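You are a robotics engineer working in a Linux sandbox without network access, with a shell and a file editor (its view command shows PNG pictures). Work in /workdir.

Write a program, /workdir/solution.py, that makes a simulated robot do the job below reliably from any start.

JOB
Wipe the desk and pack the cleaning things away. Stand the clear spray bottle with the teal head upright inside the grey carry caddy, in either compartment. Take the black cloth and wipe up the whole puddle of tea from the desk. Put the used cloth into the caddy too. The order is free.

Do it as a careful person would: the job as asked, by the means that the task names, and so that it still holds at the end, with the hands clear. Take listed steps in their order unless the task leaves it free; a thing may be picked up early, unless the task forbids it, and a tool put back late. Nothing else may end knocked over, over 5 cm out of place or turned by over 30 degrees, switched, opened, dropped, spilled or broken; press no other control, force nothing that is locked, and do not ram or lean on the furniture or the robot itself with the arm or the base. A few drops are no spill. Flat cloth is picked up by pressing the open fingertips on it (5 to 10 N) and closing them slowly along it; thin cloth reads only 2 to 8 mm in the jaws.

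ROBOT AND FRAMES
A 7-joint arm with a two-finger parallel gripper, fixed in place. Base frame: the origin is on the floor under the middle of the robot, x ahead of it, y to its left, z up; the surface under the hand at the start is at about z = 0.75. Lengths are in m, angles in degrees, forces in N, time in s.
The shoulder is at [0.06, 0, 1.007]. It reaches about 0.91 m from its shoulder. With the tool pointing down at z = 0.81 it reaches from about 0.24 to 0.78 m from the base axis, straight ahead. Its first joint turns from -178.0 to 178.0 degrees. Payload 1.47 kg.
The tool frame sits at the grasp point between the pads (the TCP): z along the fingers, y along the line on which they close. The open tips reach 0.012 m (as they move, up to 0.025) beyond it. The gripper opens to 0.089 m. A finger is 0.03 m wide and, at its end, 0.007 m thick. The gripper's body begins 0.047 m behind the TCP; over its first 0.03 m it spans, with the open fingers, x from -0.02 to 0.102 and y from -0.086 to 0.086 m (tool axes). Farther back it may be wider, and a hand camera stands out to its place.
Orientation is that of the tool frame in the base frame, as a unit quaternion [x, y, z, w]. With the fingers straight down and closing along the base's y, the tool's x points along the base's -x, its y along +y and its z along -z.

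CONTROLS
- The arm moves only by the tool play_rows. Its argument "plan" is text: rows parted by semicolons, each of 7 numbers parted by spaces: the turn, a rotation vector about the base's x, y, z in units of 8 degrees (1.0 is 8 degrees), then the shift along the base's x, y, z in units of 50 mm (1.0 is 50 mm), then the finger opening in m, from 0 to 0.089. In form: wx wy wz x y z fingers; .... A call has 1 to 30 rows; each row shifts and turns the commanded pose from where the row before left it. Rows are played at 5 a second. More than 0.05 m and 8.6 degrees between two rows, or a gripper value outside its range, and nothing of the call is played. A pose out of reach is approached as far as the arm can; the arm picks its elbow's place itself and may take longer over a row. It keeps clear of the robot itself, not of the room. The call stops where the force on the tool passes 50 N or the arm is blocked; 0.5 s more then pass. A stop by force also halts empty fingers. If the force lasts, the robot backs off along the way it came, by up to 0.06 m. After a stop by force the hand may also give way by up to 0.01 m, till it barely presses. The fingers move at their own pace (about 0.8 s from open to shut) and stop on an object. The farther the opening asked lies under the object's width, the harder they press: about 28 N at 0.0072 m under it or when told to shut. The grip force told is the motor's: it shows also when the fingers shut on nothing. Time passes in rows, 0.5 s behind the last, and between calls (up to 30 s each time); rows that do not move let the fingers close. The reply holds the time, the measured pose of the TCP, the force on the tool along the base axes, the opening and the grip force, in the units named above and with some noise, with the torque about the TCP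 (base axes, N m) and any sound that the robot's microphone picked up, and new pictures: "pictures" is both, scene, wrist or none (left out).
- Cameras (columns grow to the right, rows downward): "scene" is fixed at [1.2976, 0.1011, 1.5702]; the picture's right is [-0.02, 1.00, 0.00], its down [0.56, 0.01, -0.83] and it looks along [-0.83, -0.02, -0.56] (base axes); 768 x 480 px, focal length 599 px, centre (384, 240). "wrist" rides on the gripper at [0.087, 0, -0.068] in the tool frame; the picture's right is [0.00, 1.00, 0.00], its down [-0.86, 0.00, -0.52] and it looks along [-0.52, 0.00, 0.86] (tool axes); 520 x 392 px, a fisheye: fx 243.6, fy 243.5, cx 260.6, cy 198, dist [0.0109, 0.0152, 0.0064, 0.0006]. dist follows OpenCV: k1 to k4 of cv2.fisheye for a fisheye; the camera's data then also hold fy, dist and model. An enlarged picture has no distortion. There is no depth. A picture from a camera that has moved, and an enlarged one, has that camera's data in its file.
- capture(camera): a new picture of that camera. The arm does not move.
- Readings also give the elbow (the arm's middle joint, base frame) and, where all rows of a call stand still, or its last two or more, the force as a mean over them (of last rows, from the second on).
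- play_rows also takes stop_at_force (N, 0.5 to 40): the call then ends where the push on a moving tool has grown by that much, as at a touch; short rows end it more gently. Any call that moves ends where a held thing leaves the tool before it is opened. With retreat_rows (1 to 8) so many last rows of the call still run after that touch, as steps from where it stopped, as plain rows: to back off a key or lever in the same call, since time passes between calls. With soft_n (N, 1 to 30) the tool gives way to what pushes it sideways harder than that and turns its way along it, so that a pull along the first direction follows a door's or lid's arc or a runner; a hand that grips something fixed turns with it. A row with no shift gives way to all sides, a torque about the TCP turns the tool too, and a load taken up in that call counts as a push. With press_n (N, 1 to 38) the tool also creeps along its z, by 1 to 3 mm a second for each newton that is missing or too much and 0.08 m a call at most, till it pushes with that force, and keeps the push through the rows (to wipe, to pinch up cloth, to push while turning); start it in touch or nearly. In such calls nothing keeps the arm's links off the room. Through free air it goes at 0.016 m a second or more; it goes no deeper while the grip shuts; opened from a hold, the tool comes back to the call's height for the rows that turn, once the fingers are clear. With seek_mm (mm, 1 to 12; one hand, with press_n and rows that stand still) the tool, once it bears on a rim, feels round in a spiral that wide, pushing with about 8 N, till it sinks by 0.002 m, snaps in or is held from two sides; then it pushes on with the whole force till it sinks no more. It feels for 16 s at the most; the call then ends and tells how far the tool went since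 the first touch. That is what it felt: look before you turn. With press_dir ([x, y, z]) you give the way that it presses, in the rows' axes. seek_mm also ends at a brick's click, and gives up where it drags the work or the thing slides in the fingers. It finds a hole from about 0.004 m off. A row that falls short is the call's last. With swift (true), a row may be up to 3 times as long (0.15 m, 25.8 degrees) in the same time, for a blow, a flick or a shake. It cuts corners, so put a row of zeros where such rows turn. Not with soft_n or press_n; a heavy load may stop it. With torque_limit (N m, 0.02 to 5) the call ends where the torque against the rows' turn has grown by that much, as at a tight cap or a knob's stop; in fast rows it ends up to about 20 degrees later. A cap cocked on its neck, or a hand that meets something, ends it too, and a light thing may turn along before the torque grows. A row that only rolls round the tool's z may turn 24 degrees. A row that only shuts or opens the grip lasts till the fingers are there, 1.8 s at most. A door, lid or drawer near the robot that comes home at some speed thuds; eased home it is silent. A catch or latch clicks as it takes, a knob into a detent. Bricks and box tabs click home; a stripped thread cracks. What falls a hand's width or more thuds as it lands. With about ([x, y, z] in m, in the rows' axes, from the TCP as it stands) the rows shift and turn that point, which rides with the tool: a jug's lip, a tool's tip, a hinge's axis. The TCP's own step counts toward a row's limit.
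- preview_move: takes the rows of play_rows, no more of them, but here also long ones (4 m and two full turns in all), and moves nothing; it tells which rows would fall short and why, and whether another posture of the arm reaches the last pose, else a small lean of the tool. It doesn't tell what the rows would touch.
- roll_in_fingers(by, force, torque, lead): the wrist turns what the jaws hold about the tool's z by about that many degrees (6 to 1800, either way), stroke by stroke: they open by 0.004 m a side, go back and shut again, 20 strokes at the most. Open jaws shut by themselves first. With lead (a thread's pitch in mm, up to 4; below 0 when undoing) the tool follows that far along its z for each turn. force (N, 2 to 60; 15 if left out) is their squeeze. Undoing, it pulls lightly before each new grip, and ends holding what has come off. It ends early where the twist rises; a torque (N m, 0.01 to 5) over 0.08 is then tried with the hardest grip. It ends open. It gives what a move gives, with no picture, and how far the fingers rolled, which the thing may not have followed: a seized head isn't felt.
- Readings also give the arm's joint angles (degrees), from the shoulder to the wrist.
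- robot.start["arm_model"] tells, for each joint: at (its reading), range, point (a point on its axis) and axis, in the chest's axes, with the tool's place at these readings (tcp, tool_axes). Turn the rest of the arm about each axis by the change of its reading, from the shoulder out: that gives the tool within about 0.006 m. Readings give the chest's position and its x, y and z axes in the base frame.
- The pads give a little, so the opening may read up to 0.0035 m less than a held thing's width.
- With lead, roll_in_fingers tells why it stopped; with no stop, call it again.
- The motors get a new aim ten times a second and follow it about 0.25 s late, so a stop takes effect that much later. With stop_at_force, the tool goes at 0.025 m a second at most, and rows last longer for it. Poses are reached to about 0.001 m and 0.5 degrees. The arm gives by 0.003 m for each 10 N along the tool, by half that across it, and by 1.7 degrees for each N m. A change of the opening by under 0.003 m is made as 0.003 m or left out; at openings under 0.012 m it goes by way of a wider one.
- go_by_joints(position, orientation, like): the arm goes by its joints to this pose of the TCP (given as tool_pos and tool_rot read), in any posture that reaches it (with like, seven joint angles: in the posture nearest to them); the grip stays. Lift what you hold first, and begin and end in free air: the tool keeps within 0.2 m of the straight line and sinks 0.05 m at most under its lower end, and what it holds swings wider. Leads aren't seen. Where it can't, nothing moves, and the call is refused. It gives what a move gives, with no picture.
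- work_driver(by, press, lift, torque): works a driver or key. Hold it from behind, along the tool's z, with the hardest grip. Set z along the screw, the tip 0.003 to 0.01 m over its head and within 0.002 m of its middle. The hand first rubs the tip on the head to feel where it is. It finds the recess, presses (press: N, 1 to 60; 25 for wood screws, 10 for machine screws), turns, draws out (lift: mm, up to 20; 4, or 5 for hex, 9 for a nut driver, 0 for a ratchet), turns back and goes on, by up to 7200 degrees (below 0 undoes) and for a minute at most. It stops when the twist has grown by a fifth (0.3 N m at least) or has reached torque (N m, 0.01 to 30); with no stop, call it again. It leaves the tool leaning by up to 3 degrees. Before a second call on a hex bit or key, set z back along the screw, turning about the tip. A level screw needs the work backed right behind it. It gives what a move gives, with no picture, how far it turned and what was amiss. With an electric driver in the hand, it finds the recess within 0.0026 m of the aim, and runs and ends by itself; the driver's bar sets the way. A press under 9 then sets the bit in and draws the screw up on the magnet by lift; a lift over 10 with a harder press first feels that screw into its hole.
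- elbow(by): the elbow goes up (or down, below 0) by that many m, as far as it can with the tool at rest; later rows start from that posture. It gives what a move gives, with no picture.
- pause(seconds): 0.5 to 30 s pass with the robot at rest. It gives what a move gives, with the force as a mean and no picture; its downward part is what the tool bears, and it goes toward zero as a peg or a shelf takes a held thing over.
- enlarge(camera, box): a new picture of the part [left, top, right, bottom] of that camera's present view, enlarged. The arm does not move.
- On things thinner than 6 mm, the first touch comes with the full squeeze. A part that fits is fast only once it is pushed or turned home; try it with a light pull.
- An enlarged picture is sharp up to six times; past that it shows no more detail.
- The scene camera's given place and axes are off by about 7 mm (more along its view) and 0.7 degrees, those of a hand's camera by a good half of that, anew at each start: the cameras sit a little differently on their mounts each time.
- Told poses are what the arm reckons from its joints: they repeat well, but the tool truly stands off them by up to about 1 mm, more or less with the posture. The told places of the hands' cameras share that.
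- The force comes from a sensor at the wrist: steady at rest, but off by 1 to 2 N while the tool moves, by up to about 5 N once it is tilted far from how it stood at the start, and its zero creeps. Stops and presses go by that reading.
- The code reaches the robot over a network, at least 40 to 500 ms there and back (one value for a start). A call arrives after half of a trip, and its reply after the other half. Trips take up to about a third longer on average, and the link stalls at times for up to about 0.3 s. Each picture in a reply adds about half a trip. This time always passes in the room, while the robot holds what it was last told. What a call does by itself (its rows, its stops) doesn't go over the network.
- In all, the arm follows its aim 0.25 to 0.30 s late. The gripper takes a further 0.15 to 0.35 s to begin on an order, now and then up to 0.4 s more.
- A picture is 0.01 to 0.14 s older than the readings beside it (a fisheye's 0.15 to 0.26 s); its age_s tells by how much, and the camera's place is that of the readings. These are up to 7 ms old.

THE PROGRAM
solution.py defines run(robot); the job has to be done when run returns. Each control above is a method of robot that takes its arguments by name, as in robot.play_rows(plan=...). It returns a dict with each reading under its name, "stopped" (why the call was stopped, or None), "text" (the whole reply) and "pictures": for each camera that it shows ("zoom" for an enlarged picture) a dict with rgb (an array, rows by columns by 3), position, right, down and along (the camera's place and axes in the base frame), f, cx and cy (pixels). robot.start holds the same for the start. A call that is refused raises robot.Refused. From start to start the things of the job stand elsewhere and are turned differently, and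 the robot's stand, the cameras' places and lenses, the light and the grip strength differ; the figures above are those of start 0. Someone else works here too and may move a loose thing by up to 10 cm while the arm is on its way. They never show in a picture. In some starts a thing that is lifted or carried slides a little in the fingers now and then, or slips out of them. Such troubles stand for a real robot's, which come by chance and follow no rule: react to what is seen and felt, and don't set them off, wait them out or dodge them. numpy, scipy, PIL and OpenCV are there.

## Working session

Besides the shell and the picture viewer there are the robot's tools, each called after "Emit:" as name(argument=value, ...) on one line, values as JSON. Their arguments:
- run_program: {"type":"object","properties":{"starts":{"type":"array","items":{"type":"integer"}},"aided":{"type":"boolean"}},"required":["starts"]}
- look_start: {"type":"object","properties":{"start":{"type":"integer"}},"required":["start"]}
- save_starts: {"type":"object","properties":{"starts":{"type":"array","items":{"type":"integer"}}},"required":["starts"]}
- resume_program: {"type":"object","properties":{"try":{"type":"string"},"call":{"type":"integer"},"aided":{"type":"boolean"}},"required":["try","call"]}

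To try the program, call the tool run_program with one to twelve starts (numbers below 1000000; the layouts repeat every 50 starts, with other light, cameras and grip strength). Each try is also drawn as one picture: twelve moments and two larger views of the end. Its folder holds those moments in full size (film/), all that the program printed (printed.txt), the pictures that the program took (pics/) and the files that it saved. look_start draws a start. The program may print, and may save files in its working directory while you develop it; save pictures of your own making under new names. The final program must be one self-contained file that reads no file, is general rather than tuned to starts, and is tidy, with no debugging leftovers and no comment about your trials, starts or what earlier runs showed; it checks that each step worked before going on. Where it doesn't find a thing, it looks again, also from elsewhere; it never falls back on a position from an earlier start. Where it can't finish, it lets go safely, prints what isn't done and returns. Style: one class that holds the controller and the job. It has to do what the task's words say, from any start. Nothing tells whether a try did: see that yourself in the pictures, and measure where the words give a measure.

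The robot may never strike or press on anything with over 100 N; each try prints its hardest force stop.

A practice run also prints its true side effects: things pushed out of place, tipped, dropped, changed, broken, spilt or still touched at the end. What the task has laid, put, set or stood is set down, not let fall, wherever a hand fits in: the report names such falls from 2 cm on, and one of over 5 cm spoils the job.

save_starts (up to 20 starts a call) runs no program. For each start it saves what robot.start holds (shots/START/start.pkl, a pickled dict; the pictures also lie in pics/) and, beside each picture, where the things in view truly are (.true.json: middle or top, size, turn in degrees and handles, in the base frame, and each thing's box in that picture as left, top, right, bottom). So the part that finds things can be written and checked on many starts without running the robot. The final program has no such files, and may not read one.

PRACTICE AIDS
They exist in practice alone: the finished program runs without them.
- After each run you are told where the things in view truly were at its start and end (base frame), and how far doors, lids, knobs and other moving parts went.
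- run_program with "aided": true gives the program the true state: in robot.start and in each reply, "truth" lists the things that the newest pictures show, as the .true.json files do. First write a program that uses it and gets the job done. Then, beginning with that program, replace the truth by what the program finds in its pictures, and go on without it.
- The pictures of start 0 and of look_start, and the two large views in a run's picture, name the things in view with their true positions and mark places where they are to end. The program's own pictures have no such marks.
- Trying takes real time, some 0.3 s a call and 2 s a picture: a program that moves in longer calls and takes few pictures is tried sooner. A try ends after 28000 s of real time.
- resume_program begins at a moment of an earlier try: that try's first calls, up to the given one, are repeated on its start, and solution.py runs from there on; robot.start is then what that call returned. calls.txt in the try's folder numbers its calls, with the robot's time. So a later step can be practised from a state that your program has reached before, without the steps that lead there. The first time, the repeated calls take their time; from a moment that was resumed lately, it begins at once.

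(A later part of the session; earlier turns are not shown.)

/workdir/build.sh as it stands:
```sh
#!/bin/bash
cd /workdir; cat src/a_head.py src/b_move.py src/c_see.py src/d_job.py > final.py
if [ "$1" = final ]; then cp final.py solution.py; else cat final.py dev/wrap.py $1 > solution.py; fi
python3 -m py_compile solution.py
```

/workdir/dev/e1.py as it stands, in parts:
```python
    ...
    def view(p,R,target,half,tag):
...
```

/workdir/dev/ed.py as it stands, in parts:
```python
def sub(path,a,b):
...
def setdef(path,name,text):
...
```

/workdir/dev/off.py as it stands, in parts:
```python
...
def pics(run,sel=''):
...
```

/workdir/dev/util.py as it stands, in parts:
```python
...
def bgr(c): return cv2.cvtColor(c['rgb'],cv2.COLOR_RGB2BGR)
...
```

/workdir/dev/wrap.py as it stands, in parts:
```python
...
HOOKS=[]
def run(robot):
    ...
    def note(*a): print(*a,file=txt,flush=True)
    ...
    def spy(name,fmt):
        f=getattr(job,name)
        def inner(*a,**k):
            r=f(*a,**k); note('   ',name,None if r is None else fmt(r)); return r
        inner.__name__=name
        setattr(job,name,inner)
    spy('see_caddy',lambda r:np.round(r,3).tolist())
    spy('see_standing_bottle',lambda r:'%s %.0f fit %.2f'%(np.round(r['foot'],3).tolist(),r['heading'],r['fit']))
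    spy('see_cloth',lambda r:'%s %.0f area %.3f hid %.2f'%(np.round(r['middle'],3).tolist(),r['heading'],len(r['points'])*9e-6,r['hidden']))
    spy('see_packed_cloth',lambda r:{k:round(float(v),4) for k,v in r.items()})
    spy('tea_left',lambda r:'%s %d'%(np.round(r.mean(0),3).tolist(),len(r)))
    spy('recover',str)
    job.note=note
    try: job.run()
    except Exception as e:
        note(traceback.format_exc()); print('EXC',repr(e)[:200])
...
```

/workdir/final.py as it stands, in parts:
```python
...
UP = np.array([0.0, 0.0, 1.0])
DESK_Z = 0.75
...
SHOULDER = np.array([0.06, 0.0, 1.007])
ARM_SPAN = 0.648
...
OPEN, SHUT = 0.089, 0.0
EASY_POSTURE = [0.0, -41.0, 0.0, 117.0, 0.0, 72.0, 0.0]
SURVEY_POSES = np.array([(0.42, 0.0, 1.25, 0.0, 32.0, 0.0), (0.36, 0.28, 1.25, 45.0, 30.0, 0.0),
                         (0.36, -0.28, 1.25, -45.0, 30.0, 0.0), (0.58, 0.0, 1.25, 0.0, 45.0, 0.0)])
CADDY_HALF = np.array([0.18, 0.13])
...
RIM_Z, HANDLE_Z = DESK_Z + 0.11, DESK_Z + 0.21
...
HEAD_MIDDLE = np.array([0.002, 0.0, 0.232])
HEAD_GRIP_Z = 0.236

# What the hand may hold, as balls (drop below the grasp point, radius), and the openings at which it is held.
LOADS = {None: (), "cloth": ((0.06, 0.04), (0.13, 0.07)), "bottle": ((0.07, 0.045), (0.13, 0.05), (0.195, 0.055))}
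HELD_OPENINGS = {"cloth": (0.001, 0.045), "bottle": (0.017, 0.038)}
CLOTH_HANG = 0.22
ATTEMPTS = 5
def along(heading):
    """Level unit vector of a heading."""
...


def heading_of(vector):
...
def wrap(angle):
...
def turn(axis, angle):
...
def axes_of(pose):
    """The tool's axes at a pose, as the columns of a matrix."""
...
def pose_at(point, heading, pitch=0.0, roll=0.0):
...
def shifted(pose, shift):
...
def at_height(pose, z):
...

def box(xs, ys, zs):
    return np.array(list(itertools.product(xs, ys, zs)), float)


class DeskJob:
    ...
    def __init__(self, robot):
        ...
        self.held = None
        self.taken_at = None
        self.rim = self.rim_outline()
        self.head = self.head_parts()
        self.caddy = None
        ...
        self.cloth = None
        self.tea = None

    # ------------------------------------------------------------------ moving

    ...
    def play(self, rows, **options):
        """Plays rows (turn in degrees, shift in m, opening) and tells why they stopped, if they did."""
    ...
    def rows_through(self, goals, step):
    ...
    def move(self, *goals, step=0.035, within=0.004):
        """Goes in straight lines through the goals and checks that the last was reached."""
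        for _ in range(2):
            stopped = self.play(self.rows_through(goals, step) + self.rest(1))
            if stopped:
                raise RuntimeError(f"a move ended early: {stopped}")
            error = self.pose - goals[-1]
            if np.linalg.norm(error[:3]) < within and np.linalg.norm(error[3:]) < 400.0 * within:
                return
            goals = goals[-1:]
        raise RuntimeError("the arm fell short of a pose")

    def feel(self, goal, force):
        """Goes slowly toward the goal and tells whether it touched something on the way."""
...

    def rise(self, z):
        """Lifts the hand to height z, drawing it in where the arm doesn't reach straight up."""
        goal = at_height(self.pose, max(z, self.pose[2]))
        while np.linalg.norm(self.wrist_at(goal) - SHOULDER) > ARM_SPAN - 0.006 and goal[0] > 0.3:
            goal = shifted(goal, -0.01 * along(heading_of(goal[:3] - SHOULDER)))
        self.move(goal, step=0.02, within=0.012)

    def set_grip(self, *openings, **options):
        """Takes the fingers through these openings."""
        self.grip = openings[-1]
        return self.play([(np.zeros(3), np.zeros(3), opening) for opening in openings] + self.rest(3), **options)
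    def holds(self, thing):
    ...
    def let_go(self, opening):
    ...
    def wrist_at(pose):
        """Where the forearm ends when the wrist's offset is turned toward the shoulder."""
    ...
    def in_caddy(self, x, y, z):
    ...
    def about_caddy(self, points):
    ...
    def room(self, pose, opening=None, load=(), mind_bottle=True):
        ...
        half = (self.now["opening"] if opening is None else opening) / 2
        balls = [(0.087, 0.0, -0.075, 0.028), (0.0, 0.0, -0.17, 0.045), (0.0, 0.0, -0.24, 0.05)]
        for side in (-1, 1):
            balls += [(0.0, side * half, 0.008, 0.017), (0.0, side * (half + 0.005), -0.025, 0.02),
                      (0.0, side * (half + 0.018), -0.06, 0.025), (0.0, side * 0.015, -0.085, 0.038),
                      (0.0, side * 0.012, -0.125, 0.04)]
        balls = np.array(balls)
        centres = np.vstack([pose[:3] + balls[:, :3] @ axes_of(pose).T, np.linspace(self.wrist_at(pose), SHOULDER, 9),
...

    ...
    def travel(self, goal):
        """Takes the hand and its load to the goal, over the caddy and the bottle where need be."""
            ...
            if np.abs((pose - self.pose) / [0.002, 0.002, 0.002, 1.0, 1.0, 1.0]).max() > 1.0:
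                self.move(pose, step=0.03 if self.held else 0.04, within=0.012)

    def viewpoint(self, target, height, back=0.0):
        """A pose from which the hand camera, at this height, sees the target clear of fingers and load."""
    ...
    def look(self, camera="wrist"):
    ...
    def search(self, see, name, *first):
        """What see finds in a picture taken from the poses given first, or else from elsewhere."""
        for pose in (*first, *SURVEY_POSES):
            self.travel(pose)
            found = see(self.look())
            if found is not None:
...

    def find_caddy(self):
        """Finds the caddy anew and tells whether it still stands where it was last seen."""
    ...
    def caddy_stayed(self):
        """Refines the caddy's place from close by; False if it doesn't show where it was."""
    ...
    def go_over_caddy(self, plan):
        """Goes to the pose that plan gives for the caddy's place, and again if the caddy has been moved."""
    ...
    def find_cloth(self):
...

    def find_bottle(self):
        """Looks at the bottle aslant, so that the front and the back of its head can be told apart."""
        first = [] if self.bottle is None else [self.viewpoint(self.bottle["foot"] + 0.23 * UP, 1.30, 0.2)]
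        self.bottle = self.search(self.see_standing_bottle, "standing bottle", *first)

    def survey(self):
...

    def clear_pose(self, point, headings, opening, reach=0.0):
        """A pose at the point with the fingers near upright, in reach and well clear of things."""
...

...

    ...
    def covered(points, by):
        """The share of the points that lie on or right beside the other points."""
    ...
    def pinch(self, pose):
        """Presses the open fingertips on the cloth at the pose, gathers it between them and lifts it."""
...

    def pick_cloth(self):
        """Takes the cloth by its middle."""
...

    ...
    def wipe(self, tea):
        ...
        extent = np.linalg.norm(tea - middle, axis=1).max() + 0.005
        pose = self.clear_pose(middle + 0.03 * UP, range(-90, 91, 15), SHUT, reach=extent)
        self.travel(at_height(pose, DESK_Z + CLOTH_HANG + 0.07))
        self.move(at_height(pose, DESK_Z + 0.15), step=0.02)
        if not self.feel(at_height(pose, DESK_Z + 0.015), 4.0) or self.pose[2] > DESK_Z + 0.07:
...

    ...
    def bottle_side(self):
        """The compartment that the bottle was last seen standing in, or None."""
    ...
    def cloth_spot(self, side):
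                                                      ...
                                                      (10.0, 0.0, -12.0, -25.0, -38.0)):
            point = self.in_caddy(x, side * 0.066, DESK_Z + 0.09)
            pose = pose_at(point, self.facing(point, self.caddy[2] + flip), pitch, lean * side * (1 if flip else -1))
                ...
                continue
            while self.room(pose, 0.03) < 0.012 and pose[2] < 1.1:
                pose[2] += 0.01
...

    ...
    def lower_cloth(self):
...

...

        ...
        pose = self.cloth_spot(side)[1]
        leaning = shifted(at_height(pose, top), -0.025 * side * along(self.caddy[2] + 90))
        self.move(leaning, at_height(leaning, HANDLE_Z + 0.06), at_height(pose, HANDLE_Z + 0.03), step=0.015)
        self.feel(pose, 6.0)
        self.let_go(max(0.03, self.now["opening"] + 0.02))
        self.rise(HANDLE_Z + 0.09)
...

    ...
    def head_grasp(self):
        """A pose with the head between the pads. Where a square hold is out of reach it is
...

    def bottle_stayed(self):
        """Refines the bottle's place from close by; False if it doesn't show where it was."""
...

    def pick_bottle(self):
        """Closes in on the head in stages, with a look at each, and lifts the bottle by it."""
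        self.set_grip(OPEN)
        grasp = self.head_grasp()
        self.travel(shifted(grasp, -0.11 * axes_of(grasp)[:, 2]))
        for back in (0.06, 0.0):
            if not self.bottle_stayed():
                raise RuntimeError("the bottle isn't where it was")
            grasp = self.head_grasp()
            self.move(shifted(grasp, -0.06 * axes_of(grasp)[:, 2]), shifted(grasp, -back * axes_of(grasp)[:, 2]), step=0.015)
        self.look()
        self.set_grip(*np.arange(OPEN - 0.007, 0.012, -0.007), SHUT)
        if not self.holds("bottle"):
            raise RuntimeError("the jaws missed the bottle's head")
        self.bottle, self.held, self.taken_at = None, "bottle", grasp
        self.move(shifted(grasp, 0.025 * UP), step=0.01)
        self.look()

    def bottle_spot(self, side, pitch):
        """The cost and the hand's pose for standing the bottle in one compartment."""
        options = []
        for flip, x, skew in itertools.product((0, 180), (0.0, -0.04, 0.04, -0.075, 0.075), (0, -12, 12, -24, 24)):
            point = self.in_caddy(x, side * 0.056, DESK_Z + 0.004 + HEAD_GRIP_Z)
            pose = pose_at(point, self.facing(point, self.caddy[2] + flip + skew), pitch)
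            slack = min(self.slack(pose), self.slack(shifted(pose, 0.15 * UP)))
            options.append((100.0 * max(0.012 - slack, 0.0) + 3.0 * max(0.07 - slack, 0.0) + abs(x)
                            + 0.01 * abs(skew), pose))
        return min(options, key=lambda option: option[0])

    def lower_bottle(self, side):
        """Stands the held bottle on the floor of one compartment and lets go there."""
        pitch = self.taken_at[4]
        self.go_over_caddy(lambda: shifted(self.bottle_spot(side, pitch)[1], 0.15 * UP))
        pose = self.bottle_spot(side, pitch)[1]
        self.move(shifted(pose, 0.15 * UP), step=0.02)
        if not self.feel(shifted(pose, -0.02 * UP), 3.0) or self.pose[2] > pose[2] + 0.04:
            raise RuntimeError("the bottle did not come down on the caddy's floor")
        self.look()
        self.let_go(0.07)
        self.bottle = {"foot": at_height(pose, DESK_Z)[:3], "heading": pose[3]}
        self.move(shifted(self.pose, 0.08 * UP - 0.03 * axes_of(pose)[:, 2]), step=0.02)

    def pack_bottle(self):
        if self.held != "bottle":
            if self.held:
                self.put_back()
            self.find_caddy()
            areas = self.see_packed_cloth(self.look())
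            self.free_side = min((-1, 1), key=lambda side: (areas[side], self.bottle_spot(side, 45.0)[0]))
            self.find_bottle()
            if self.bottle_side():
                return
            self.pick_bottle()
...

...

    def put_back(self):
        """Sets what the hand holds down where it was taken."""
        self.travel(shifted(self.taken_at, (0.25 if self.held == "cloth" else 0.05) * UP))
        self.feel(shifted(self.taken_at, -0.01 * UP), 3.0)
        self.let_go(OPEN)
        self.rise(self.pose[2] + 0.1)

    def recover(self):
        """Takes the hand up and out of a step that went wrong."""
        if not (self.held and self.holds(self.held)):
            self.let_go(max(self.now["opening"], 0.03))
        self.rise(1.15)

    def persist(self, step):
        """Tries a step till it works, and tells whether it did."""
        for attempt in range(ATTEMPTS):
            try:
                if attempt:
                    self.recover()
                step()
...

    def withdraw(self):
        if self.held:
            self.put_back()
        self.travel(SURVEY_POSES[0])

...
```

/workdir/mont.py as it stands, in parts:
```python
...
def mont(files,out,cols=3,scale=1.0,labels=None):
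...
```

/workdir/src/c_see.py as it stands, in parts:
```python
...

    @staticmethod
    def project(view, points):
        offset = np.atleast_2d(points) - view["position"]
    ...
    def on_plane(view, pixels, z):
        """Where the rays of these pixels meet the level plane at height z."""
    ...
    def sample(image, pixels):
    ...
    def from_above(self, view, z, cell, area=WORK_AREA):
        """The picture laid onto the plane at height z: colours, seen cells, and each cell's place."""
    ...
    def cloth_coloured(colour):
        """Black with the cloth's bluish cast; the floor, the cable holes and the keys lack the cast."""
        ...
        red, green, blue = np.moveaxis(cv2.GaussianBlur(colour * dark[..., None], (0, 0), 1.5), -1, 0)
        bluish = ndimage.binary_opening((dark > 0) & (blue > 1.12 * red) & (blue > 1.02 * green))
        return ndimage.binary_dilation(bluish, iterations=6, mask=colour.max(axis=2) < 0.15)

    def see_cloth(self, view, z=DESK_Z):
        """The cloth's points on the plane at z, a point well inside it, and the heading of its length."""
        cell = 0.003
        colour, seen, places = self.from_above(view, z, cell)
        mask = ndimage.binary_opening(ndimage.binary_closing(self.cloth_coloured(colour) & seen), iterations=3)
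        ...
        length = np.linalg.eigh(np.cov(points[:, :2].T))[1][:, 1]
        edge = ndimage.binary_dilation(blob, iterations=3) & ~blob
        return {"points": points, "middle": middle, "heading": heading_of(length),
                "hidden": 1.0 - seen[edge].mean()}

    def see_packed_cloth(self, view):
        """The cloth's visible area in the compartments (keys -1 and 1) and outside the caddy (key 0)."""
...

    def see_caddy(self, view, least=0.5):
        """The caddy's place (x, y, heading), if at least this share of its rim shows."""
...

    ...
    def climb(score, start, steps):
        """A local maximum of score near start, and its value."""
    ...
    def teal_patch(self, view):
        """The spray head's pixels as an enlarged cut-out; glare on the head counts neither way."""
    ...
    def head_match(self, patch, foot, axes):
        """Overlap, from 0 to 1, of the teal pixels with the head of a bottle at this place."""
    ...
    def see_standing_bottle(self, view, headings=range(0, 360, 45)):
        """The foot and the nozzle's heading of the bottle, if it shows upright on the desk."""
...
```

View /workdir/v/a.png

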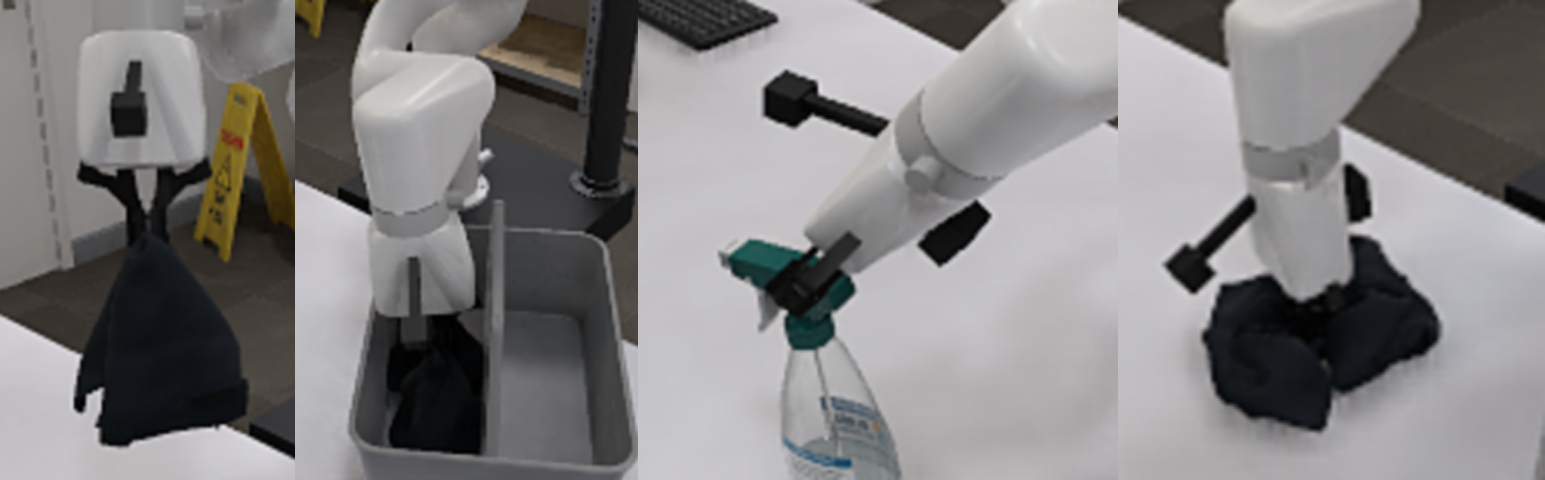

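```bash
cd /workdir && python3 - <<'E'
import re,glob,numpy as np
for r in sorted(glob.glob('runs/012*/trace.txt'))[:8]:
    out=[]
    for l in open(r):
        m=re.search(r'^\S+ (\S*(?:pick_bottle|lower_bottle)\S*) (\{.*\})? ?(\S+) (\S+) (\S+) (\S+) (\S+) (\S+) F (\[.*?\]) o (\S+) (\S+) T (\[.*?\])',l)
        if m and (abs(float(m[7])-45)<2):
            h=np.radians(float(m[6])); T=np.array(eval(m[12])); F=eval(m[9])
            out.append('%s%.0f/%.1f'%('*' if float(m[10])<0.03 else '',(T@[-np.sin(h),np.cos(h),0])*1e3,F[2]))
    print(r[9:20],' '.join(out))
E
grep -m2 "lower_bottle" runs/012_start1000/trace.txt | cut -c1-250
```

```text
start1000/t -58/0.0 -36/0.0 -76/-0.4 *-85/2.2 *0/-2.3 *-23/-2.3 *-29/-2.1 *-45/-2.2 *-61/-1.7 -76/0.1 2/0.1
start100001 98/0.6 44/0.3 44/0.4 *70/3.0 *54/-1.8 *-5/-2.2 *49/-2.1 *4/-0.3 36/0.1 13/0.1
start10010/ -28/0.1 -28/0.2 -1/0.4 *-24/0.4 *-108/2.8 *44/-2.6 *95/-2.3 *63/-0.2 64/0.0 25/-0.3
start20013/ -19/-0.3 -44/-0.1 -35/0.0 *-28/0.0 *-47/-2.5 *-6/-2.1 *11/-2.6 *-20/-2.6 *-19/-2.5 *-19/-2.4 1/-0.1 -9/-0.2
start2004/t -152/-0.8 -201/-1.1 -147/-1.1 *-160/1.4 *-212/0.7 *41/-2.0 *-26/-2.8 *-16/-2.6 *-28/-2.5 -75/-0.6 -101/-0.8
start250008 226/1.2 191/1.3 166/1.2 *193/1.2 *196/-1.1 *174/-1.2 *36/-3.0 *55/-3.1 *82/-2.9 *66/-2.9 56/-0.8 15/-1.2
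start500012 -32/0.2 27/0.5 36/0.5 *44/0.7 *44/-1.9 *13/-2.0 *-23/-2.1 *-27/-0.5 18/0.3 -10/0.3
start50018/ -1/0.1 -6/0.3 -50/0.1 *-69/0.0 *-18/-2.2 *-17/-3.2 *101/-2.3 *83/-2.7 *117/-2.9 *21/-2.6 *-9/-2.8 *1/-2.2 -8/-0.7 -8/-0.5
145.1 pack_bottle/lower_bottle/go_over_caddy/find_caddy/search/travel/move  0.673 0.151 1.202 36 23 -0 F [-0.3, 0.1, -1.7] o 0.0248 27.7 T [0.03, -0.14, -0.03] q [-28, 30, 63, 60, -23, 81, -11] elz 1.25  
  pic 17 pack_bottle/lower_bottle/go_over_caddy/find_caddy/search/look
```

```bash
cd /workdir/dev && python3 - <<'E'
from ed import *
# --- hand model
sub('B','''        balls = [(0.087, 0.0, -0.075, 0.028), (0.0, 0.0, -0.17, 0.045), (0.0, 0.0, -0.24, 0.05)]
        for side in (-1, 1):
            balls += [(0.0, side * half, 0.008, 0.017), (0.0, side * (half + 0.005), -0.025, 0.02),
                      (0.0, side * (half + 0.018), -0.06, 0.025), (0.0, side * 0.015, -0.085, 0.038),
                      (0.0, side * 0.012, -0.125, 0.04)]
''','''        balls = [(0.087, 0.0, -0.075, 0.026), (-0.06, 0.0, -0.13, 0.025), (0.0, 0.0, -0.17, 0.045),
                 (0.0, 0.0, -0.24, 0.05)]
        for side in (-1, 1):
            balls += [(0.0, side * half, 0.008, 0.016), (0.0, side * (half + 0.005), -0.022, 0.018),
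                      (0.0, side * (0.046 + 0.54 * half), -0.05, 0.016), (0.0, side * 0.03, -0.08, 0.032),
                      (0.0, side * 0.025, -0.125, 0.036)]
''')
sub('B','''        raise RuntimeError("the arm fell short of a pose")''','''        self.cramped = True
        raise RuntimeError("the arm fell short of a pose")''')
sub('B',"        self.taken_at = None\n","        self.taken_at = None\n        self.cramped = False\n")
sub('B',"        self.tea = None\n","        self.tea = None\n        self.free_side = 1\n")
setdef('B','rise','''    def rise(self, z):
        self.move(self.lifted(self.pose, z), step=0.02, within=0.012)

    def unwind(self):
        """Takes the arm out of a posture that hinders it."""
        home = SURVEY_POSES[0] if self.held is None else pose_at(SURVEY_POSES[0][:3], 0.0, self.pose[4])
        self.now = self.robot.go_by_joints(position=home[:3].tolist(), like=EASY_POSTURE,
                                           orientation=Rotation.from_matrix(axes_of(home)).as_quat().tolist())
        self.heading = 0.0
''')
sub('B','''    @staticmethod
    def facing(''','''    def lifted(self, pose, z):
        """The pose at height z or above, drawn in where the arm doesn't reach straight up."""
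        pose = at_height(pose, max(z, pose[2]))
        inward = -along(heading_of(pose[:3] - SHOULDER))
        for _ in range(30):
            if np.linalg.norm(self.wrist_at(pose) - SHOULDER) < ARM_SPAN - 0.006:
                break
            pose = shifted(pose, 0.01 * inward)
        return pose

    @staticmethod
    def facing(''')
sub('B','''                self.move(pose, step=0.03 if self.held else 0.04, within=0.012)''','''                self.move(pose, step=0.03 if self.held else 0.04, within=0.012)''')
# --- seeing
sub('C',"(blue > 1.02 * green))","(blue > 1.02 * green) & (green < red + 0.06))")
sub('C',"least=0.5)","least=0.45)")
s=open('/workdir/src/c_see.py').read()
s+='''
    def see_lying_bottle(self, view):
        """The foot and the heading from foot to head of the bottle, if it shows lying on its flat side."""
        patch = self.teal_patch(view)
        if patch is None:
            return None

        def lying(place, side):
            axes = turn(UP, place[2]) @ turn((0.0, 1.0, 0.0), 90.0) @ turn(UP, 90.0 * side)
            return np.r_[place[:2], LYING_Z] - axes @ HEAD_MIDDLE, axes

        def fit_from(heading, side):
            place, fit = self.climb(lambda place: self.head_match(patch, *lying(place, side)),
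                                    np.r_[middle[:2], heading], (0.006, 0.006, 15.0))
            return {"foot": lying(place, side)[0], "heading": wrap(place[2]), "fit": fit}

        middle = self.on_plane(view, patch["middle"], LYING_Z)[0]
        best = max(itertools.starmap(fit_from, itertools.product(range(0, 360, 60), (-1, 1))), key=lambda fit: fit["fit"])
        return best if best["fit"] > 0.68 else None
'''
open('/workdir/src/c_see.py','w').write(s)
sub('A',"HEAD_GRIP_Z = 0.236\n","HEAD_GRIP_Z, BODY_GRIP_Z = 0.236, 0.145\nLYING_Z = DESK_Z + 0.025\n")
# --- job
sub('D','''            self.travel(pose)
            found''','''            self.travel(np.r_[pose[:4], self.pose[4:]] if self.held == "bottle" else pose)
            found''')
setdef('D','go_over_caddy','''    def go_over_caddy(self, *stages):
        """Goes to the poses that the stages give for the caddy's place, looking at each whether it has been moved."""
        confirmed = False
        for _ in range(ATTEMPTS):
            for stage in stages:
                self.travel(stage())
                if not (self.caddy_stayed() or confirmed):
                    break
            else:
                return
            confirmed = self.find_caddy()
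        raise RuntimeError("the caddy's place stays uncertain")
''')
setdef('D','clear_pose','''    def clear_pose(self, points, headings, opening, reach=0.0):
        """A pose with the fingers near upright, in reach and well clear of things; earlier points are preferred."""
        def cost(option):
            rank, pose = option
            room = self.room(pose, opening) - reach
            slack = min(self.slack(pose), self.slack(shifted(pose, 0.1 * UP)))
            return (100.0 * max(0.015 - slack, 0.0) + 20.0 * max(0.04 - room, 0.0) + 100.0 * max(0.012 - room, 0.0)
                    + 0.01 * pose[4] + 0.001 * abs(pose[3] - heading_of(pose[:3] - SHOULDER)) + 0.03 * rank)

        return min(((rank, pose_at(point, self.facing(point, heading), pitch)) for rank, point in enumerate(points)
                    for heading in headings for pitch in (0.0, 10.0, 20.0, 30.0)), key=cost)[1]
''')
setdef('D','pick_cloth','''    def pinch_on_desk(self):
        """The pose for taking the cloth near its middle: a flat one across its length, a heap any way."""
        points, middle, heading = self.cloth["points"], self.cloth["middle"], self.cloth["heading"]
        spots = [middle + radius * along(angle) for radius in (0.03, 0.06) for angle in range(0, 360, 60)]
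        spots = [spot for spot in spots if self.covered(spot[None], points)]
        return self.clear_pose(np.array([middle, *spots]) + 0.02 * UP,
                               heading + np.arange(0.0, 360.0, 180.0 if self.cloth["flat"] else 30.0), OPEN)

    def pinch_on_caddy(self, view):
        """The pose for taking the cloth where it hangs over the caddy's rim or handle, or None."""
        ridges = [(point - 0.003 * normal + RIM_Z * UP, normal) for point, normal in zip(*self.rim)]
        ridges += [(np.array([x, 0.0, HANDLE_Z]), along(90.0)) for x in np.arange(-0.07, 0.071, 0.01)]
        black = self.cloth_coloured(view["colour"]).astype(np.float32) * view["free"]
        options = []
        for local, normal in ridges:
            point, across = self.in_caddy(*local), self.caddy[2] + heading_of(normal)
            strip = point + box(np.linspace(-0.016, 0.016, 9), np.linspace(-0.04, 0.04, 9), [0.0]) @ turn(UP, across).T
            cover = self.sample(black, self.project(view, strip)).reshape(9, 9).min(axis=0).mean()
            for flip, pitch in itertools.product((0.0, 180.0), (0.0, 15.0, 30.0)) if cover > 0.4 else ():
                pose = pose_at(point + 0.02 * UP, self.facing(point, across + flip), pitch)
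                if self.slack(shifted(pose, 0.1 * UP)) > 0.01 and self.room(shifted(pose, 0.02 * UP), OPEN) > 0.008:
                    options.append((0.01 * pitch - cover, pose))
        return min(options, key=lambda option: option[0], default=(None, None))[1]

    def pick_cloth(self):
        self.set_grip(OPEN)
        for _ in range(ATTEMPTS):
            self.find_cloth()
            if np.abs(self.about_caddy(self.cloth["points"])[:, :2] / (CADDY_HALF + 0.1)).max(axis=1).min() < 1.0:
                self.find_caddy()
                pose = self.pinch_on_caddy(self.look())
                if pose is not None:
                    self.travel(shifted(pose, 0.08 * UP))
                    break
            pose = self.pinch_on_desk()
            if self.room(pose, OPEN) < 0.005:
                raise RuntimeError("there is no room to take the cloth")
            self.travel(at_height(pose, DESK_Z + 0.13))
            again = self.see_cloth(self.look())
            if again and (not self.cloth["flat"] or self.covered(again["points"], self.cloth["points"]) > 0.9):
                break
        self.pinch(pose)
''')
sub('C','''"heading": heading_of(length),
                "hidden": 1.0 - seen[edge].mean()}''','''"heading": heading_of(length),
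                "flat": len(points) * cell ** 2 > 0.07}''')
sub('C',"        edge = ndimage.binary_dilation(blob, iterations=3) & ~blob\n","")
sub('C','''    def see_cloth(self, view, z=DESK_Z):
        """The cloth's points on the plane at z, a point well inside it, and the heading of its length."""
        cell = 0.003
        colour, seen, places = self.from_above(view, z, cell)''','''    def see_cloth(self, view):
        """The cloth's points on the desk, a point well inside it, the heading of its length, and if it lies flat."""
        cell = 0.003
        colour, seen, places = self.from_above(view, DESK_Z, cell)''')
sub('D','''        pose = self.clear_pose(middle + 0.03 * UP, range(-90, 91, 15), SHUT, reach=extent)
        self.travel(at_height(pose, DESK_Z + CLOTH_HANG + 0.07))
''','''        for _ in range(2):
            pose = self.clear_pose([middle + 0.03 * UP], range(-90, 91, 15), SHUT, reach=extent)
            self.travel(at_height(pose, DESK_Z + CLOTH_HANG + 0.07))
            if self.room(pose, SHUT) > extent + 0.11 or self.caddy_stayed():
                break
            self.find_caddy()
        self.travel(at_height(pose, DESK_Z + CLOTH_HANG + 0.07))
''')
sub('D',"side * 0.066, DESK_Z + 0.09)","side * 0.077, DESK_Z + 0.09)")
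sub('D',"while self.room(pose, 0.03) < 0.012 and pose[2] < 1.1:","while self.room(pose, 0.025) < 0.01 and pose[2] < 1.1:")
sub('D',"-0.025 * side * along(self.caddy[2] + 90))","-0.035 * side * along(self.caddy[2] + 90))")
sub('D',"self.let_go(max(0.03, self.now[\"opening\"] + 0.02))","self.let_go(self.now[\"opening\"] + 0.02)")
setdef('D','pick_bottle','''    def pick_bottle(self):
        """Closes in on the head in stages, with a look at each, and lifts the bottle by it."""
        self.set_grip(OPEN)
        grasp = self.head_grasp()
        self.travel(backed(grasp, 0.11))
        for back in (0.06, 0.0):
            self.confirm_bottle()
            grasp = self.head_grasp()
            self.move(backed(grasp, 0.06), backed(grasp, back), step=0.015)
        self.confirm_bottle()
        self.clasp_bottle(grasp, "bottle")
        self.move(shifted(grasp, 0.025 * UP), step=0.01)

    def clasp_bottle(self, grasp, part):
        self.set_grip(*np.arange(OPEN - 0.007, HELD_OPENINGS[part][0], -0.007), SHUT)
        if not self.holds(part):
            raise RuntimeError("the jaws missed the bottle")
        self.bottle, self.held, self.taken_at = None, part, grasp

    def stand_bottle_up(self):
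        """Takes the toppled bottle by its body, swings it upright and stands it on the desk."""
        self.set_grip(OPEN)
        lying = self.search(self.see_lying_bottle, "bottle")
        lying = self.search(self.see_lying_bottle, "bottle",
                            self.viewpoint(lying["foot"] + HEAD_MIDDLE[2] * along(lying["heading"]), 1.12))
        point = at_height(lying["foot"] + BODY_GRIP_Z * along(lying["heading"]), DESK_Z + 0.032)
        options = [(pose_at(point, self.facing(point, lying["heading"] + flip), pitch), swing)
                   for flip, pitch, swing in ((0, -12, 90), (0, 0, 90), (180, 30, -90), (180, 15, -90), (180, 0, -90))]
        options = [(pose, swing) for pose, swing in options
                   if min(self.slack(pose), self.slack(shifted(pose, 0.1 * UP))) > -0.002 and self.room(pose, OPEN) > 0.005]
        if not options:
            raise RuntimeError("the toppled bottle is out of reach")
        grasp, swing = options[0]
        self.travel(backed(grasp, 0.12))
        self.move(backed(grasp, 0.04), step=0.02)
        self.feel(grasp, 6.0)
        self.clasp_bottle(self.pose, "bottle's body")
        self.rise(DESK_Z + 0.25)
        spots = [(x, y, DESK_Z + BODY_GRIP_Z) for x in (0.66, 0.58, 0.5) for y in (-0.1, -0.25)]
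        stand = max((pose_at(spot, heading, grasp[4] + swing) for spot in spots for heading in range(-120, 121, 15)),
                    key=lambda pose: min(self.slack(pose), self.slack(backed(pose, 0.08)), 0.05)
                    + min(self.room(backed(pose, 0.08), OPEN), 0.08) - 1e-4 * abs(pose[3]))
        self.travel(np.r_[stand[:2], DESK_Z + 0.25, stand[3], grasp[4:]] if swing < 0 else np.r_[stand[:2] * 0.85, DESK_Z + 0.25, stand[3], grasp[4:]])
        self.move(at_height(stand, DESK_Z + 0.25), shifted(stand, 0.035 * UP), step=0.02, within=0.012)
        if not self.feel(shifted(stand, -0.03 * UP), 3.0):
            raise RuntimeError("the bottle did not come down on the desk")
        self.let_go(OPEN)
        self.bottle = {"foot": at_height(stand, DESK_Z)[:3], "heading": 0.0}
        self.move(backed(self.pose, 0.09), step=0.015, within=0.012)
        self.rise(1.12)
''')
setdef('D','bottle_stayed','''    def confirm_bottle(self):
        """Refines the bottle's place from close by; it must show where it was."""
        before = self.bottle
        self.bottle = self.see_standing_bottle(self.look(), before["heading"] + np.array([-20.0, 20.0])) or before
        if (self.bottle is before or np.linalg.norm(self.bottle["foot"] - before["foot"]) > 0.02
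                or abs(wrap(self.bottle["heading"] - before["heading"])) > 25.0):
            raise RuntimeError("the bottle isn't where it was")
''')
setdef('D','find_bottle','''    def find_bottle(self):
        """Looks at the bottle aslant, so that the front and the back of its head can be told apart."""
        first = [] if self.bottle is None else [self.viewpoint(self.bottle["foot"] + 0.23 * UP, 1.30, 0.2)]
        self.bottle = self.search(self.see_standing_bottle, "standing bottle", *first)
''')
setdef('D','lower_bottle','''    def lower_bottle(self):
        """Stands the held bottle on the floor of the free compartment and lets go there."""
        def spot():
            return self.bottle_spot(self.free_side, self.taken_at[4])[1]

        self.go_over_caddy(lambda: self.lifted(spot(), 1.235), lambda: shifted(spot(), 0.15 * UP))
        pose = spot()
        self.move(shifted(pose, 0.15 * UP), step=0.02)
        if not self.feel(shifted(pose, -0.025 * UP), 3.0) or self.pose[2] > pose[2] + 0.045:
            raise RuntimeError("the bottle did not come down on the caddy's floor")
        self.let_go(0.07)
        self.bottle = {"foot": at_height(pose, DESK_Z)[:3], "heading": pose[3]}
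        self.move(shifted(backed(self.pose, 0.03), 0.08 * UP), step=0.02, within=0.012)

    def bottle_packed(self):
        """Looks whether the bottle stands in the caddy, and notes which compartment the cloth leaves free."""
        self.find_caddy()
        areas = self.see_packed_cloth(self.look())
        self.free_side = min((-1, 1), key=lambda side: (areas[side] > 0.2 * areas[-side] + 0.001,
                                                        self.bottle_spot(side, 45.0)[0]))
        try:
            self.find_bottle()
        except RuntimeError:
            self.bottle = None
            self.stand_bottle_up()
            self.find_bottle()
        return self.bottle_side() is not None
''')
setdef('D','pack_bottle','''    def pack_bottle(self):
        if self.held != "bottle":
            self.put_back()
            if self.bottle_packed():
                return
            self.pick_bottle()
        self.lower_bottle()
        if not self.bottle_packed():
            raise RuntimeError("the bottle doesn't stand in a compartment")
''')
setdef('D','put_back','''    def put_back(self):
        """Sets what the hand holds down where it was taken."""
        if self.held:
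            self.travel(self.lifted(self.taken_at, self.taken_at[2] + (0.25 if self.held == "cloth" else 0.05)))
            self.feel(shifted(self.taken_at, -0.01 * UP), 3.0)
            self.let_go(OPEN)
            self.rise(self.pose[2] + 0.1)
''')
setdef('D','recover','''    def recover(self):
        """Takes the hand up and out of a step that went wrong."""
        if self.held and not self.holds(self.held):
            self.held = None
        if not self.held and self.grip == SHUT:
            self.let_go(min(self.now["opening"] + 0.03, OPEN))
        if self.cramped:
            self.cramped = False
            self.play(self.rows_through([self.lifted(self.pose, 1.27 if self.held else 1.15)], 0.02))
            self.unwind()
        self.rise(1.15)
''')
setdef('D','withdraw','''    def withdraw(self):
        self.put_back()
        self.travel(SURVEY_POSES[0])
''')
sub('A','''def box(''','''def backed(pose, distance):
    """The pose drawn back along the fingers."""
    return shifted(pose, -distance * axes_of(pose)[:, 2])


def box(''')
sub('A','''LOADS = {None: (), "cloth": ((0.06, 0.04), (0.13, 0.07)), "bottle": ((0.07, 0.045), (0.13, 0.05), (0.195, 0.055))}
HELD_OPENINGS = {"cloth": (0.001, 0.045), "bottle": (0.017, 0.038)}''','''LOADS = {None: (), "cloth": ((0.06, 0.04), (0.13, 0.07)), "bottle": ((0.07, 0.045), (0.13, 0.05), (0.195, 0.055)),
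         "bottle's body": ((0.0, 0.15),)}
HELD_OPENINGS = {"cloth": (0.001, 0.045), "bottle": (0.017, 0.038), "bottle's body": (0.03, 0.08)}''')
sub('dev/wrap.py',"""%s %.0f area %.3f hid %.2f'%(np.round(r['middle'],3).tolist(),r['heading'],len(r['points'])*9e-6,r['hidden']))""","""%s %.0f area %.3f'%(np.round(r['middle'],3).tolist(),r['heading'],len(r['points'])*9e-6))
    spy('see_lying_bottle',lambda r:'%s %.0f fit %.2f'%(np.round(r['foot'],3).tolist(),r['heading'],r['fit']))
    spy('pinch_on_caddy',lambda r:np.round(r,3).tolist())""")
E
cat > /workdir/dev/fault.py <<'E'


# ---- fault injection (development only)
def _inject(kinds):
    import zlib
    st={}
    def hook(job,tag,name,k):
        if 'rng' not in st:
            st['rng']=g=np.random.default_rng(zlib.crc32(job.robot.start['pictures']['wrist']['rgb'].tobytes()))
            st['kind']=kinds[g.integers(len(kinds))]; st['left']=None
        g=st['rng']; what,where,span=st['kind']
        if name!='play_rows' or st.get('done'): return
        if where not in tag: return
        if what=='drop':
            if not job.held or 'feel' in tag or 'press_n' in k: return
            rows=[r.split() for r in k['plan'].split(';')]
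            if st['left'] is None: st['left']=int(g.integers(*span))
            n=st['left']
            if n>=len(rows): st['left']-=len(rows); return
            st['done']=True
            rows=rows[:n+1][-26:] if n<26 else rows[:26]
            rows+=[['0']*6+['0.06']]*2+[['0']*6+['0']]*2
            print('FAULT',what,where,n); job.note('FAULT',what,where,n)
            return dict(k,plan=';'.join(' '.join(r) for r in rows))
        st['done']=True
        d=g.uniform(0.04,0.1)*along(g.uniform(0,360)); a=g.uniform(-15,15)
        print('FAULT',what,where,np.round(d[:2],2),round(a)); job.note('FAULT',what,where,d,a)
        if what=='caddy': job.caddy=job.caddy+np.r_[d[:2],a]
        if what=='bottle': job.bottle=dict(job.bottle,foot=job.bottle['foot']+d,heading=job.bottle['heading']+a)
    HOOKS.append(hook)
E
cd /workdir; cp dev/fault.py v/f.py; echo "_inject([('drop','lower_bottle',(2,22))])" >> v/f.py; ./build.sh v/f.py && echo built
```

```text
built
```

Emit:
run_program(starts=[151,153,157,163], aided=true)

```text
start 151: the program ran to its end; ended at 352 s after 201 calls; force stops 0; side effects: spray bottle tipped; spray bottle was dropped, not set down; picture: runs/013_start151/film.png
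truly, at the start (base frame, m): spray bottle middle [0.814, 0.069, 0.85], turned -71.0 degrees; cleaning caddy middle [0.484, 0.316, 0.855], turned -116.0 degrees; cloth middle [0.571, -0.386, 0.752], its own corners [[0.441, -0.19, 0.751], [0.49, -0.204, 0.751], [0.795, -0.411, 0.751], [0.781, -0.328, 0.751]], 54% lying open
truly, at the end (base frame, m): spray bottle middle [0.683, 0.357, 0.777], turned -19.0 degrees; cleaning caddy middle [0.482, 0.317, 0.855], turned -116.0 degrees; cloth middle [0.418, 0.339, 0.788], its own corners [[0.363, 0.313, 0.764], [0.384, 0.335, 0.755], [0.385, 0.34, 0.755], [0.366, 0.305, 0.788]], 11% lying open
truly, parts that move: spray nozzle turns from 0 (shut) to 90 (open) degrees: 0 at the start, 0 to 0.2 on the way, 0.2 at the end; spray trigger turns from 0 (shut) to 19 (open) degrees: -0 at the start, -0 to -0 on the way, -0 at the end
pack_cloth: the cloth doesn't lie wholly in a compartment
pack_cloth: there is no room to take the cloth
pack_cloth: there is no room to take the cloth
pack_cloth: there is no room to take the cloth
pack_cloth: there is no room to take the cloth
FAULT drop lower_bottle 9
pack_bottle: the bottle slipped out of the fingers
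pack_bottle: the toppled bottle is out of reach
pack_bottle: the toppled bottle is out of reach
pack_bottle: the toppled bottle is out of reach
pack_bottle: the toppled bottle is out of reach
Not done: packing the cloth, packing the bottle

start 153: the program ran to its end; ended at 380 s after 173 calls; force stops 0; side effects: spray bottle tipped; spray bottle was dropped, not set down; picture: runs/013_start153/film.png
truly, at the start (base frame, m): spray bottle middle [0.764, 0.069, 0.85], turned -71.0 degrees; cleaning caddy middle [0.397, 0.314, 0.855], turned -146.0 degrees; cloth middle [0.521, -0.386, 0.752], its own corners [[0.391, -0.19, 0.751], [0.44, -0.204, 0.751], [0.745, -0.411, 0.751], [0.731, -0.328, 0.751]], 54% lying open
truly, at the end (base frame, m): spray bottle middle [0.796, -0.062, 0.805], turned -56.0 degrees; cleaning caddy middle [0.397, 0.314, 0.855], turned -146.0 degrees; cloth middle [0.429, 0.259, 0.79], its own corners [[0.353, 0.191, 0.755], [0.361, 0.191, 0.758], [0.408, 0.292, 0.755], [0.392, 0.296, 0.818]], 9% lying open
truly, parts that move: spray nozzle turns from 0 (shut) to 90 (open) degrees: 0 at the start, 0 to 0.2 on the way, 0.2 at the end; spray trigger turns from 0 (shut) to 19 (open) degrees: -0 at the start, -0 to -0 on the way, -0 at the end
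FAULT drop lower_bottle 2
pack_bottle: the bottle slipped out of the fingers
pack_bottle: the toppled bottle is out of reach
pack_bottle: the toppled bottle is out of reach
pack_bottle: the toppled bottle is out of reach
pack_bottle: the toppled bottle is out of reach
Not done: packing the bottle

start 157: the program ran to its end; ended at 269 s after 116 calls; force stops 0; side effects: spray bottle tipped; spray bottle was dropped, not set down; picture: runs/013_start157/film.png
truly, at the start (base frame, m): spray bottle middle [0.814, 0.119, 0.85], turned -71.0 degrees; cleaning caddy middle [0.487, 0.473, 0.855], turned 117.0 degrees; cloth middle [0.571, -0.336, 0.752], its own corners [[0.441, -0.14, 0.751], [0.49, -0.154, 0.751], [0.795, -0.361, 0.751], [0.781, -0.278, 0.751]], 54% lying open
truly, at the end (base frame, m): spray bottle middle [0.766, 0.188, 0.777], turned 44.0 degrees; cleaning caddy middle [0.487, 0.473, 0.855], turned 117.0 degrees; cloth middle [0.434, 0.433, 0.79], its own corners [[0.431, 0.396, 0.755], [0.416, 0.385, 0.757], [0.397, 0.463, 0.755], [0.415, 0.406, 0.762]], 10% lying open
truly, parts that move: spray nozzle turns from 0 (shut) to 90 (open) degrees: 0 at the start, 0 to 0 on the way, 0 at the end; spray trigger turns from 0 (shut) to 19 (open) degrees: -0 at the start, -0 to -0 on the way, -0 at the end
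FAULT drop lower_bottle 8
pack_bottle: the bottle slipped out of the fingers
pack_bottle: the bottle is out of reach
pack_bottle: the bottle is out of reach
pack_bottle: the bottle is out of reach
pack_bottle: the bottle is out of reach
Not done: packing the bottle

start 163: the program ran to its end; ended at 231 s after 122 calls; force stops 0; side effects: spray bottle tipped; spray bottle was dropped, not set down; spray bottle was let fall 28 cm into its place; picture: runs/013_start163/film.png
truly, at the start (base frame, m): spray bottle middle [0.764, 0.019, 0.85], turned -71.0 degrees; cleaning caddy middle [0.538, 0.248, 0.855], turned 1.0 degrees; cloth middle [0.521, -0.436, 0.752], its own corners [[0.39, -0.24, 0.751], [0.44, -0.254, 0.751], [0.745, -0.461, 0.751], [0.731, -0.378, 0.751]], 54% lying open
truly, at the end (base frame, m): spray bottle middle [0.767, -0.124, 0.777], turned 48.0 degrees; cleaning caddy middle [0.538, 0.248, 0.855], turned 1.0 degrees; cloth middle [0.533, 0.188, 0.788], its own corners [[0.492, 0.24, 0.759], [0.493, 0.227, 0.755], [0.543, 0.217, 0.755], [0.501, 0.24, 0.755]], 11% lying open
truly, parts that move: spray nozzle turns from 0 (shut) to 90 (open) degrees: 0 at the start, 0 to 2.9 on the way, 2.9 at the end; spray trigger turns from 0 (shut) to 19 (open) degrees: -0 at the start, -0 to -0 on the way, -0 at the end
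FAULT drop lower_bottle 8
pack_bottle: the bottle slipped out of the fingers
pack_bottle: the toppled bottle is out of reach
pack_bottle: the toppled bottle is out of reach
pack_bottle: the toppled bottle is out of reach
pack_bottle: the toppled bottle is out of reach
Not done: packing the bottle
```

```bash
cd /workdir && grep -E "see_packed|lower_cloth/feel" runs/013_start151/trace.txt | cut -c1-110 | head -3; for s in 151 153 157 163; do echo == $s; sed -n '/^FAULT/,$p' runs/013_start$s/trace.txt | grep -E "TRUTH spray|see_lying|see_standing|  pic" | awk '/  pic/{p=$2;next}{print p,$0}' | head -9 | cut -c1-90 | tr -s ' ' | tr '\n' ';' | sed 's/see_standing_bottle/S/g; s/see_lying_bottle/L/g'; echo; done; python3 - <<'E'
import sys; sys.path.insert(0,'/workdir/dev')
from off import *
ims=[];lb=[]
for r,sel in (('013_start151','cloth_side/look'),('013_start151','stand_bottle_up'),('013_start153','stand_bottle_up'),('013_start157','find_bottle'),('013_start163','stand_bottle_up')):
    L=list(pics(r,sel))
    for i,t,j,v,tr,cam in (L[1:3] if 'find_b' in sel else L[:2] if 'stand' in sel else L[:1]):
        im=np.clip(bgr(v)*1.3,0,255).astype(np.uint8)
        if 'cloth' in sel: cv2.drawContours(im,cv2.findContours((j.cloth_coloured(v['colour'])&(v['free']>0)).astype(np.uint8),cv2.RETR_LIST,cv2.CHAIN_APPROX_NONE)[0],-1,(0,0,255),1)
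        ims.append(cv2.resize(im,None,fx=.8,fy=.8)); lb.append('%s:%d'%(r[9:],i))
mont(ims,'/workdir/v/a.png',3,1,lb)
E
```

```text
123.4 pack_cloth/lower_cloth/feel {'stop_at_force': 6.0} 0.420 0.346 0.859 64 -0 -10 F [-0.1, 0.3, 0.2] o 0.00
    see_packed_cloth {-1: 0.0015, 0: 0.0078, 1: 0.0162}
    see_packed_cloth {-1: 0.0014, 0: 0.008, 1: 0.0165}
== 151
 TRUTH spray bottle [0.683, 0.357, 0.777] -19.0 95 None;44 S None;45 S None;46 S None;47 S None;48 S None;49 L None;50 L [0.659, 0.262, 0.775] 73 fit 0.72;51 L [0.654, 0.262, 0.775] 72 fit 0.78;
== 153
 TRUTH spray bottle [0.796, -0.062, 0.805] -56.0 86 None;15 S None;16 S None;17 S None;18 S None;19 S None;20 L None;21 L None;22 L [0.787, 0.046, 0.775] -58 fit 0.88;
== 157
 TRUTH spray bottle [0.766, 0.188, 0.777] 44.0 95 None;15 S None;16 S None;17 S None;18 S None;19 S [0.914, 0.344, 0.75] 39 fit 0.86;22 S None;23 S None;24 S None;
== 163
 TRUTH spray bottle [0.767, -0.124, 0.777] 48.0 95 None;15 S None;16 S None;17 S None;18 S None;19 S None;20 L [0.703, -0.04, 0.775] -47 fit 0.70;21 L [0.696, -0.056, 0.775] -42 fit 0.90;24 S None;
```

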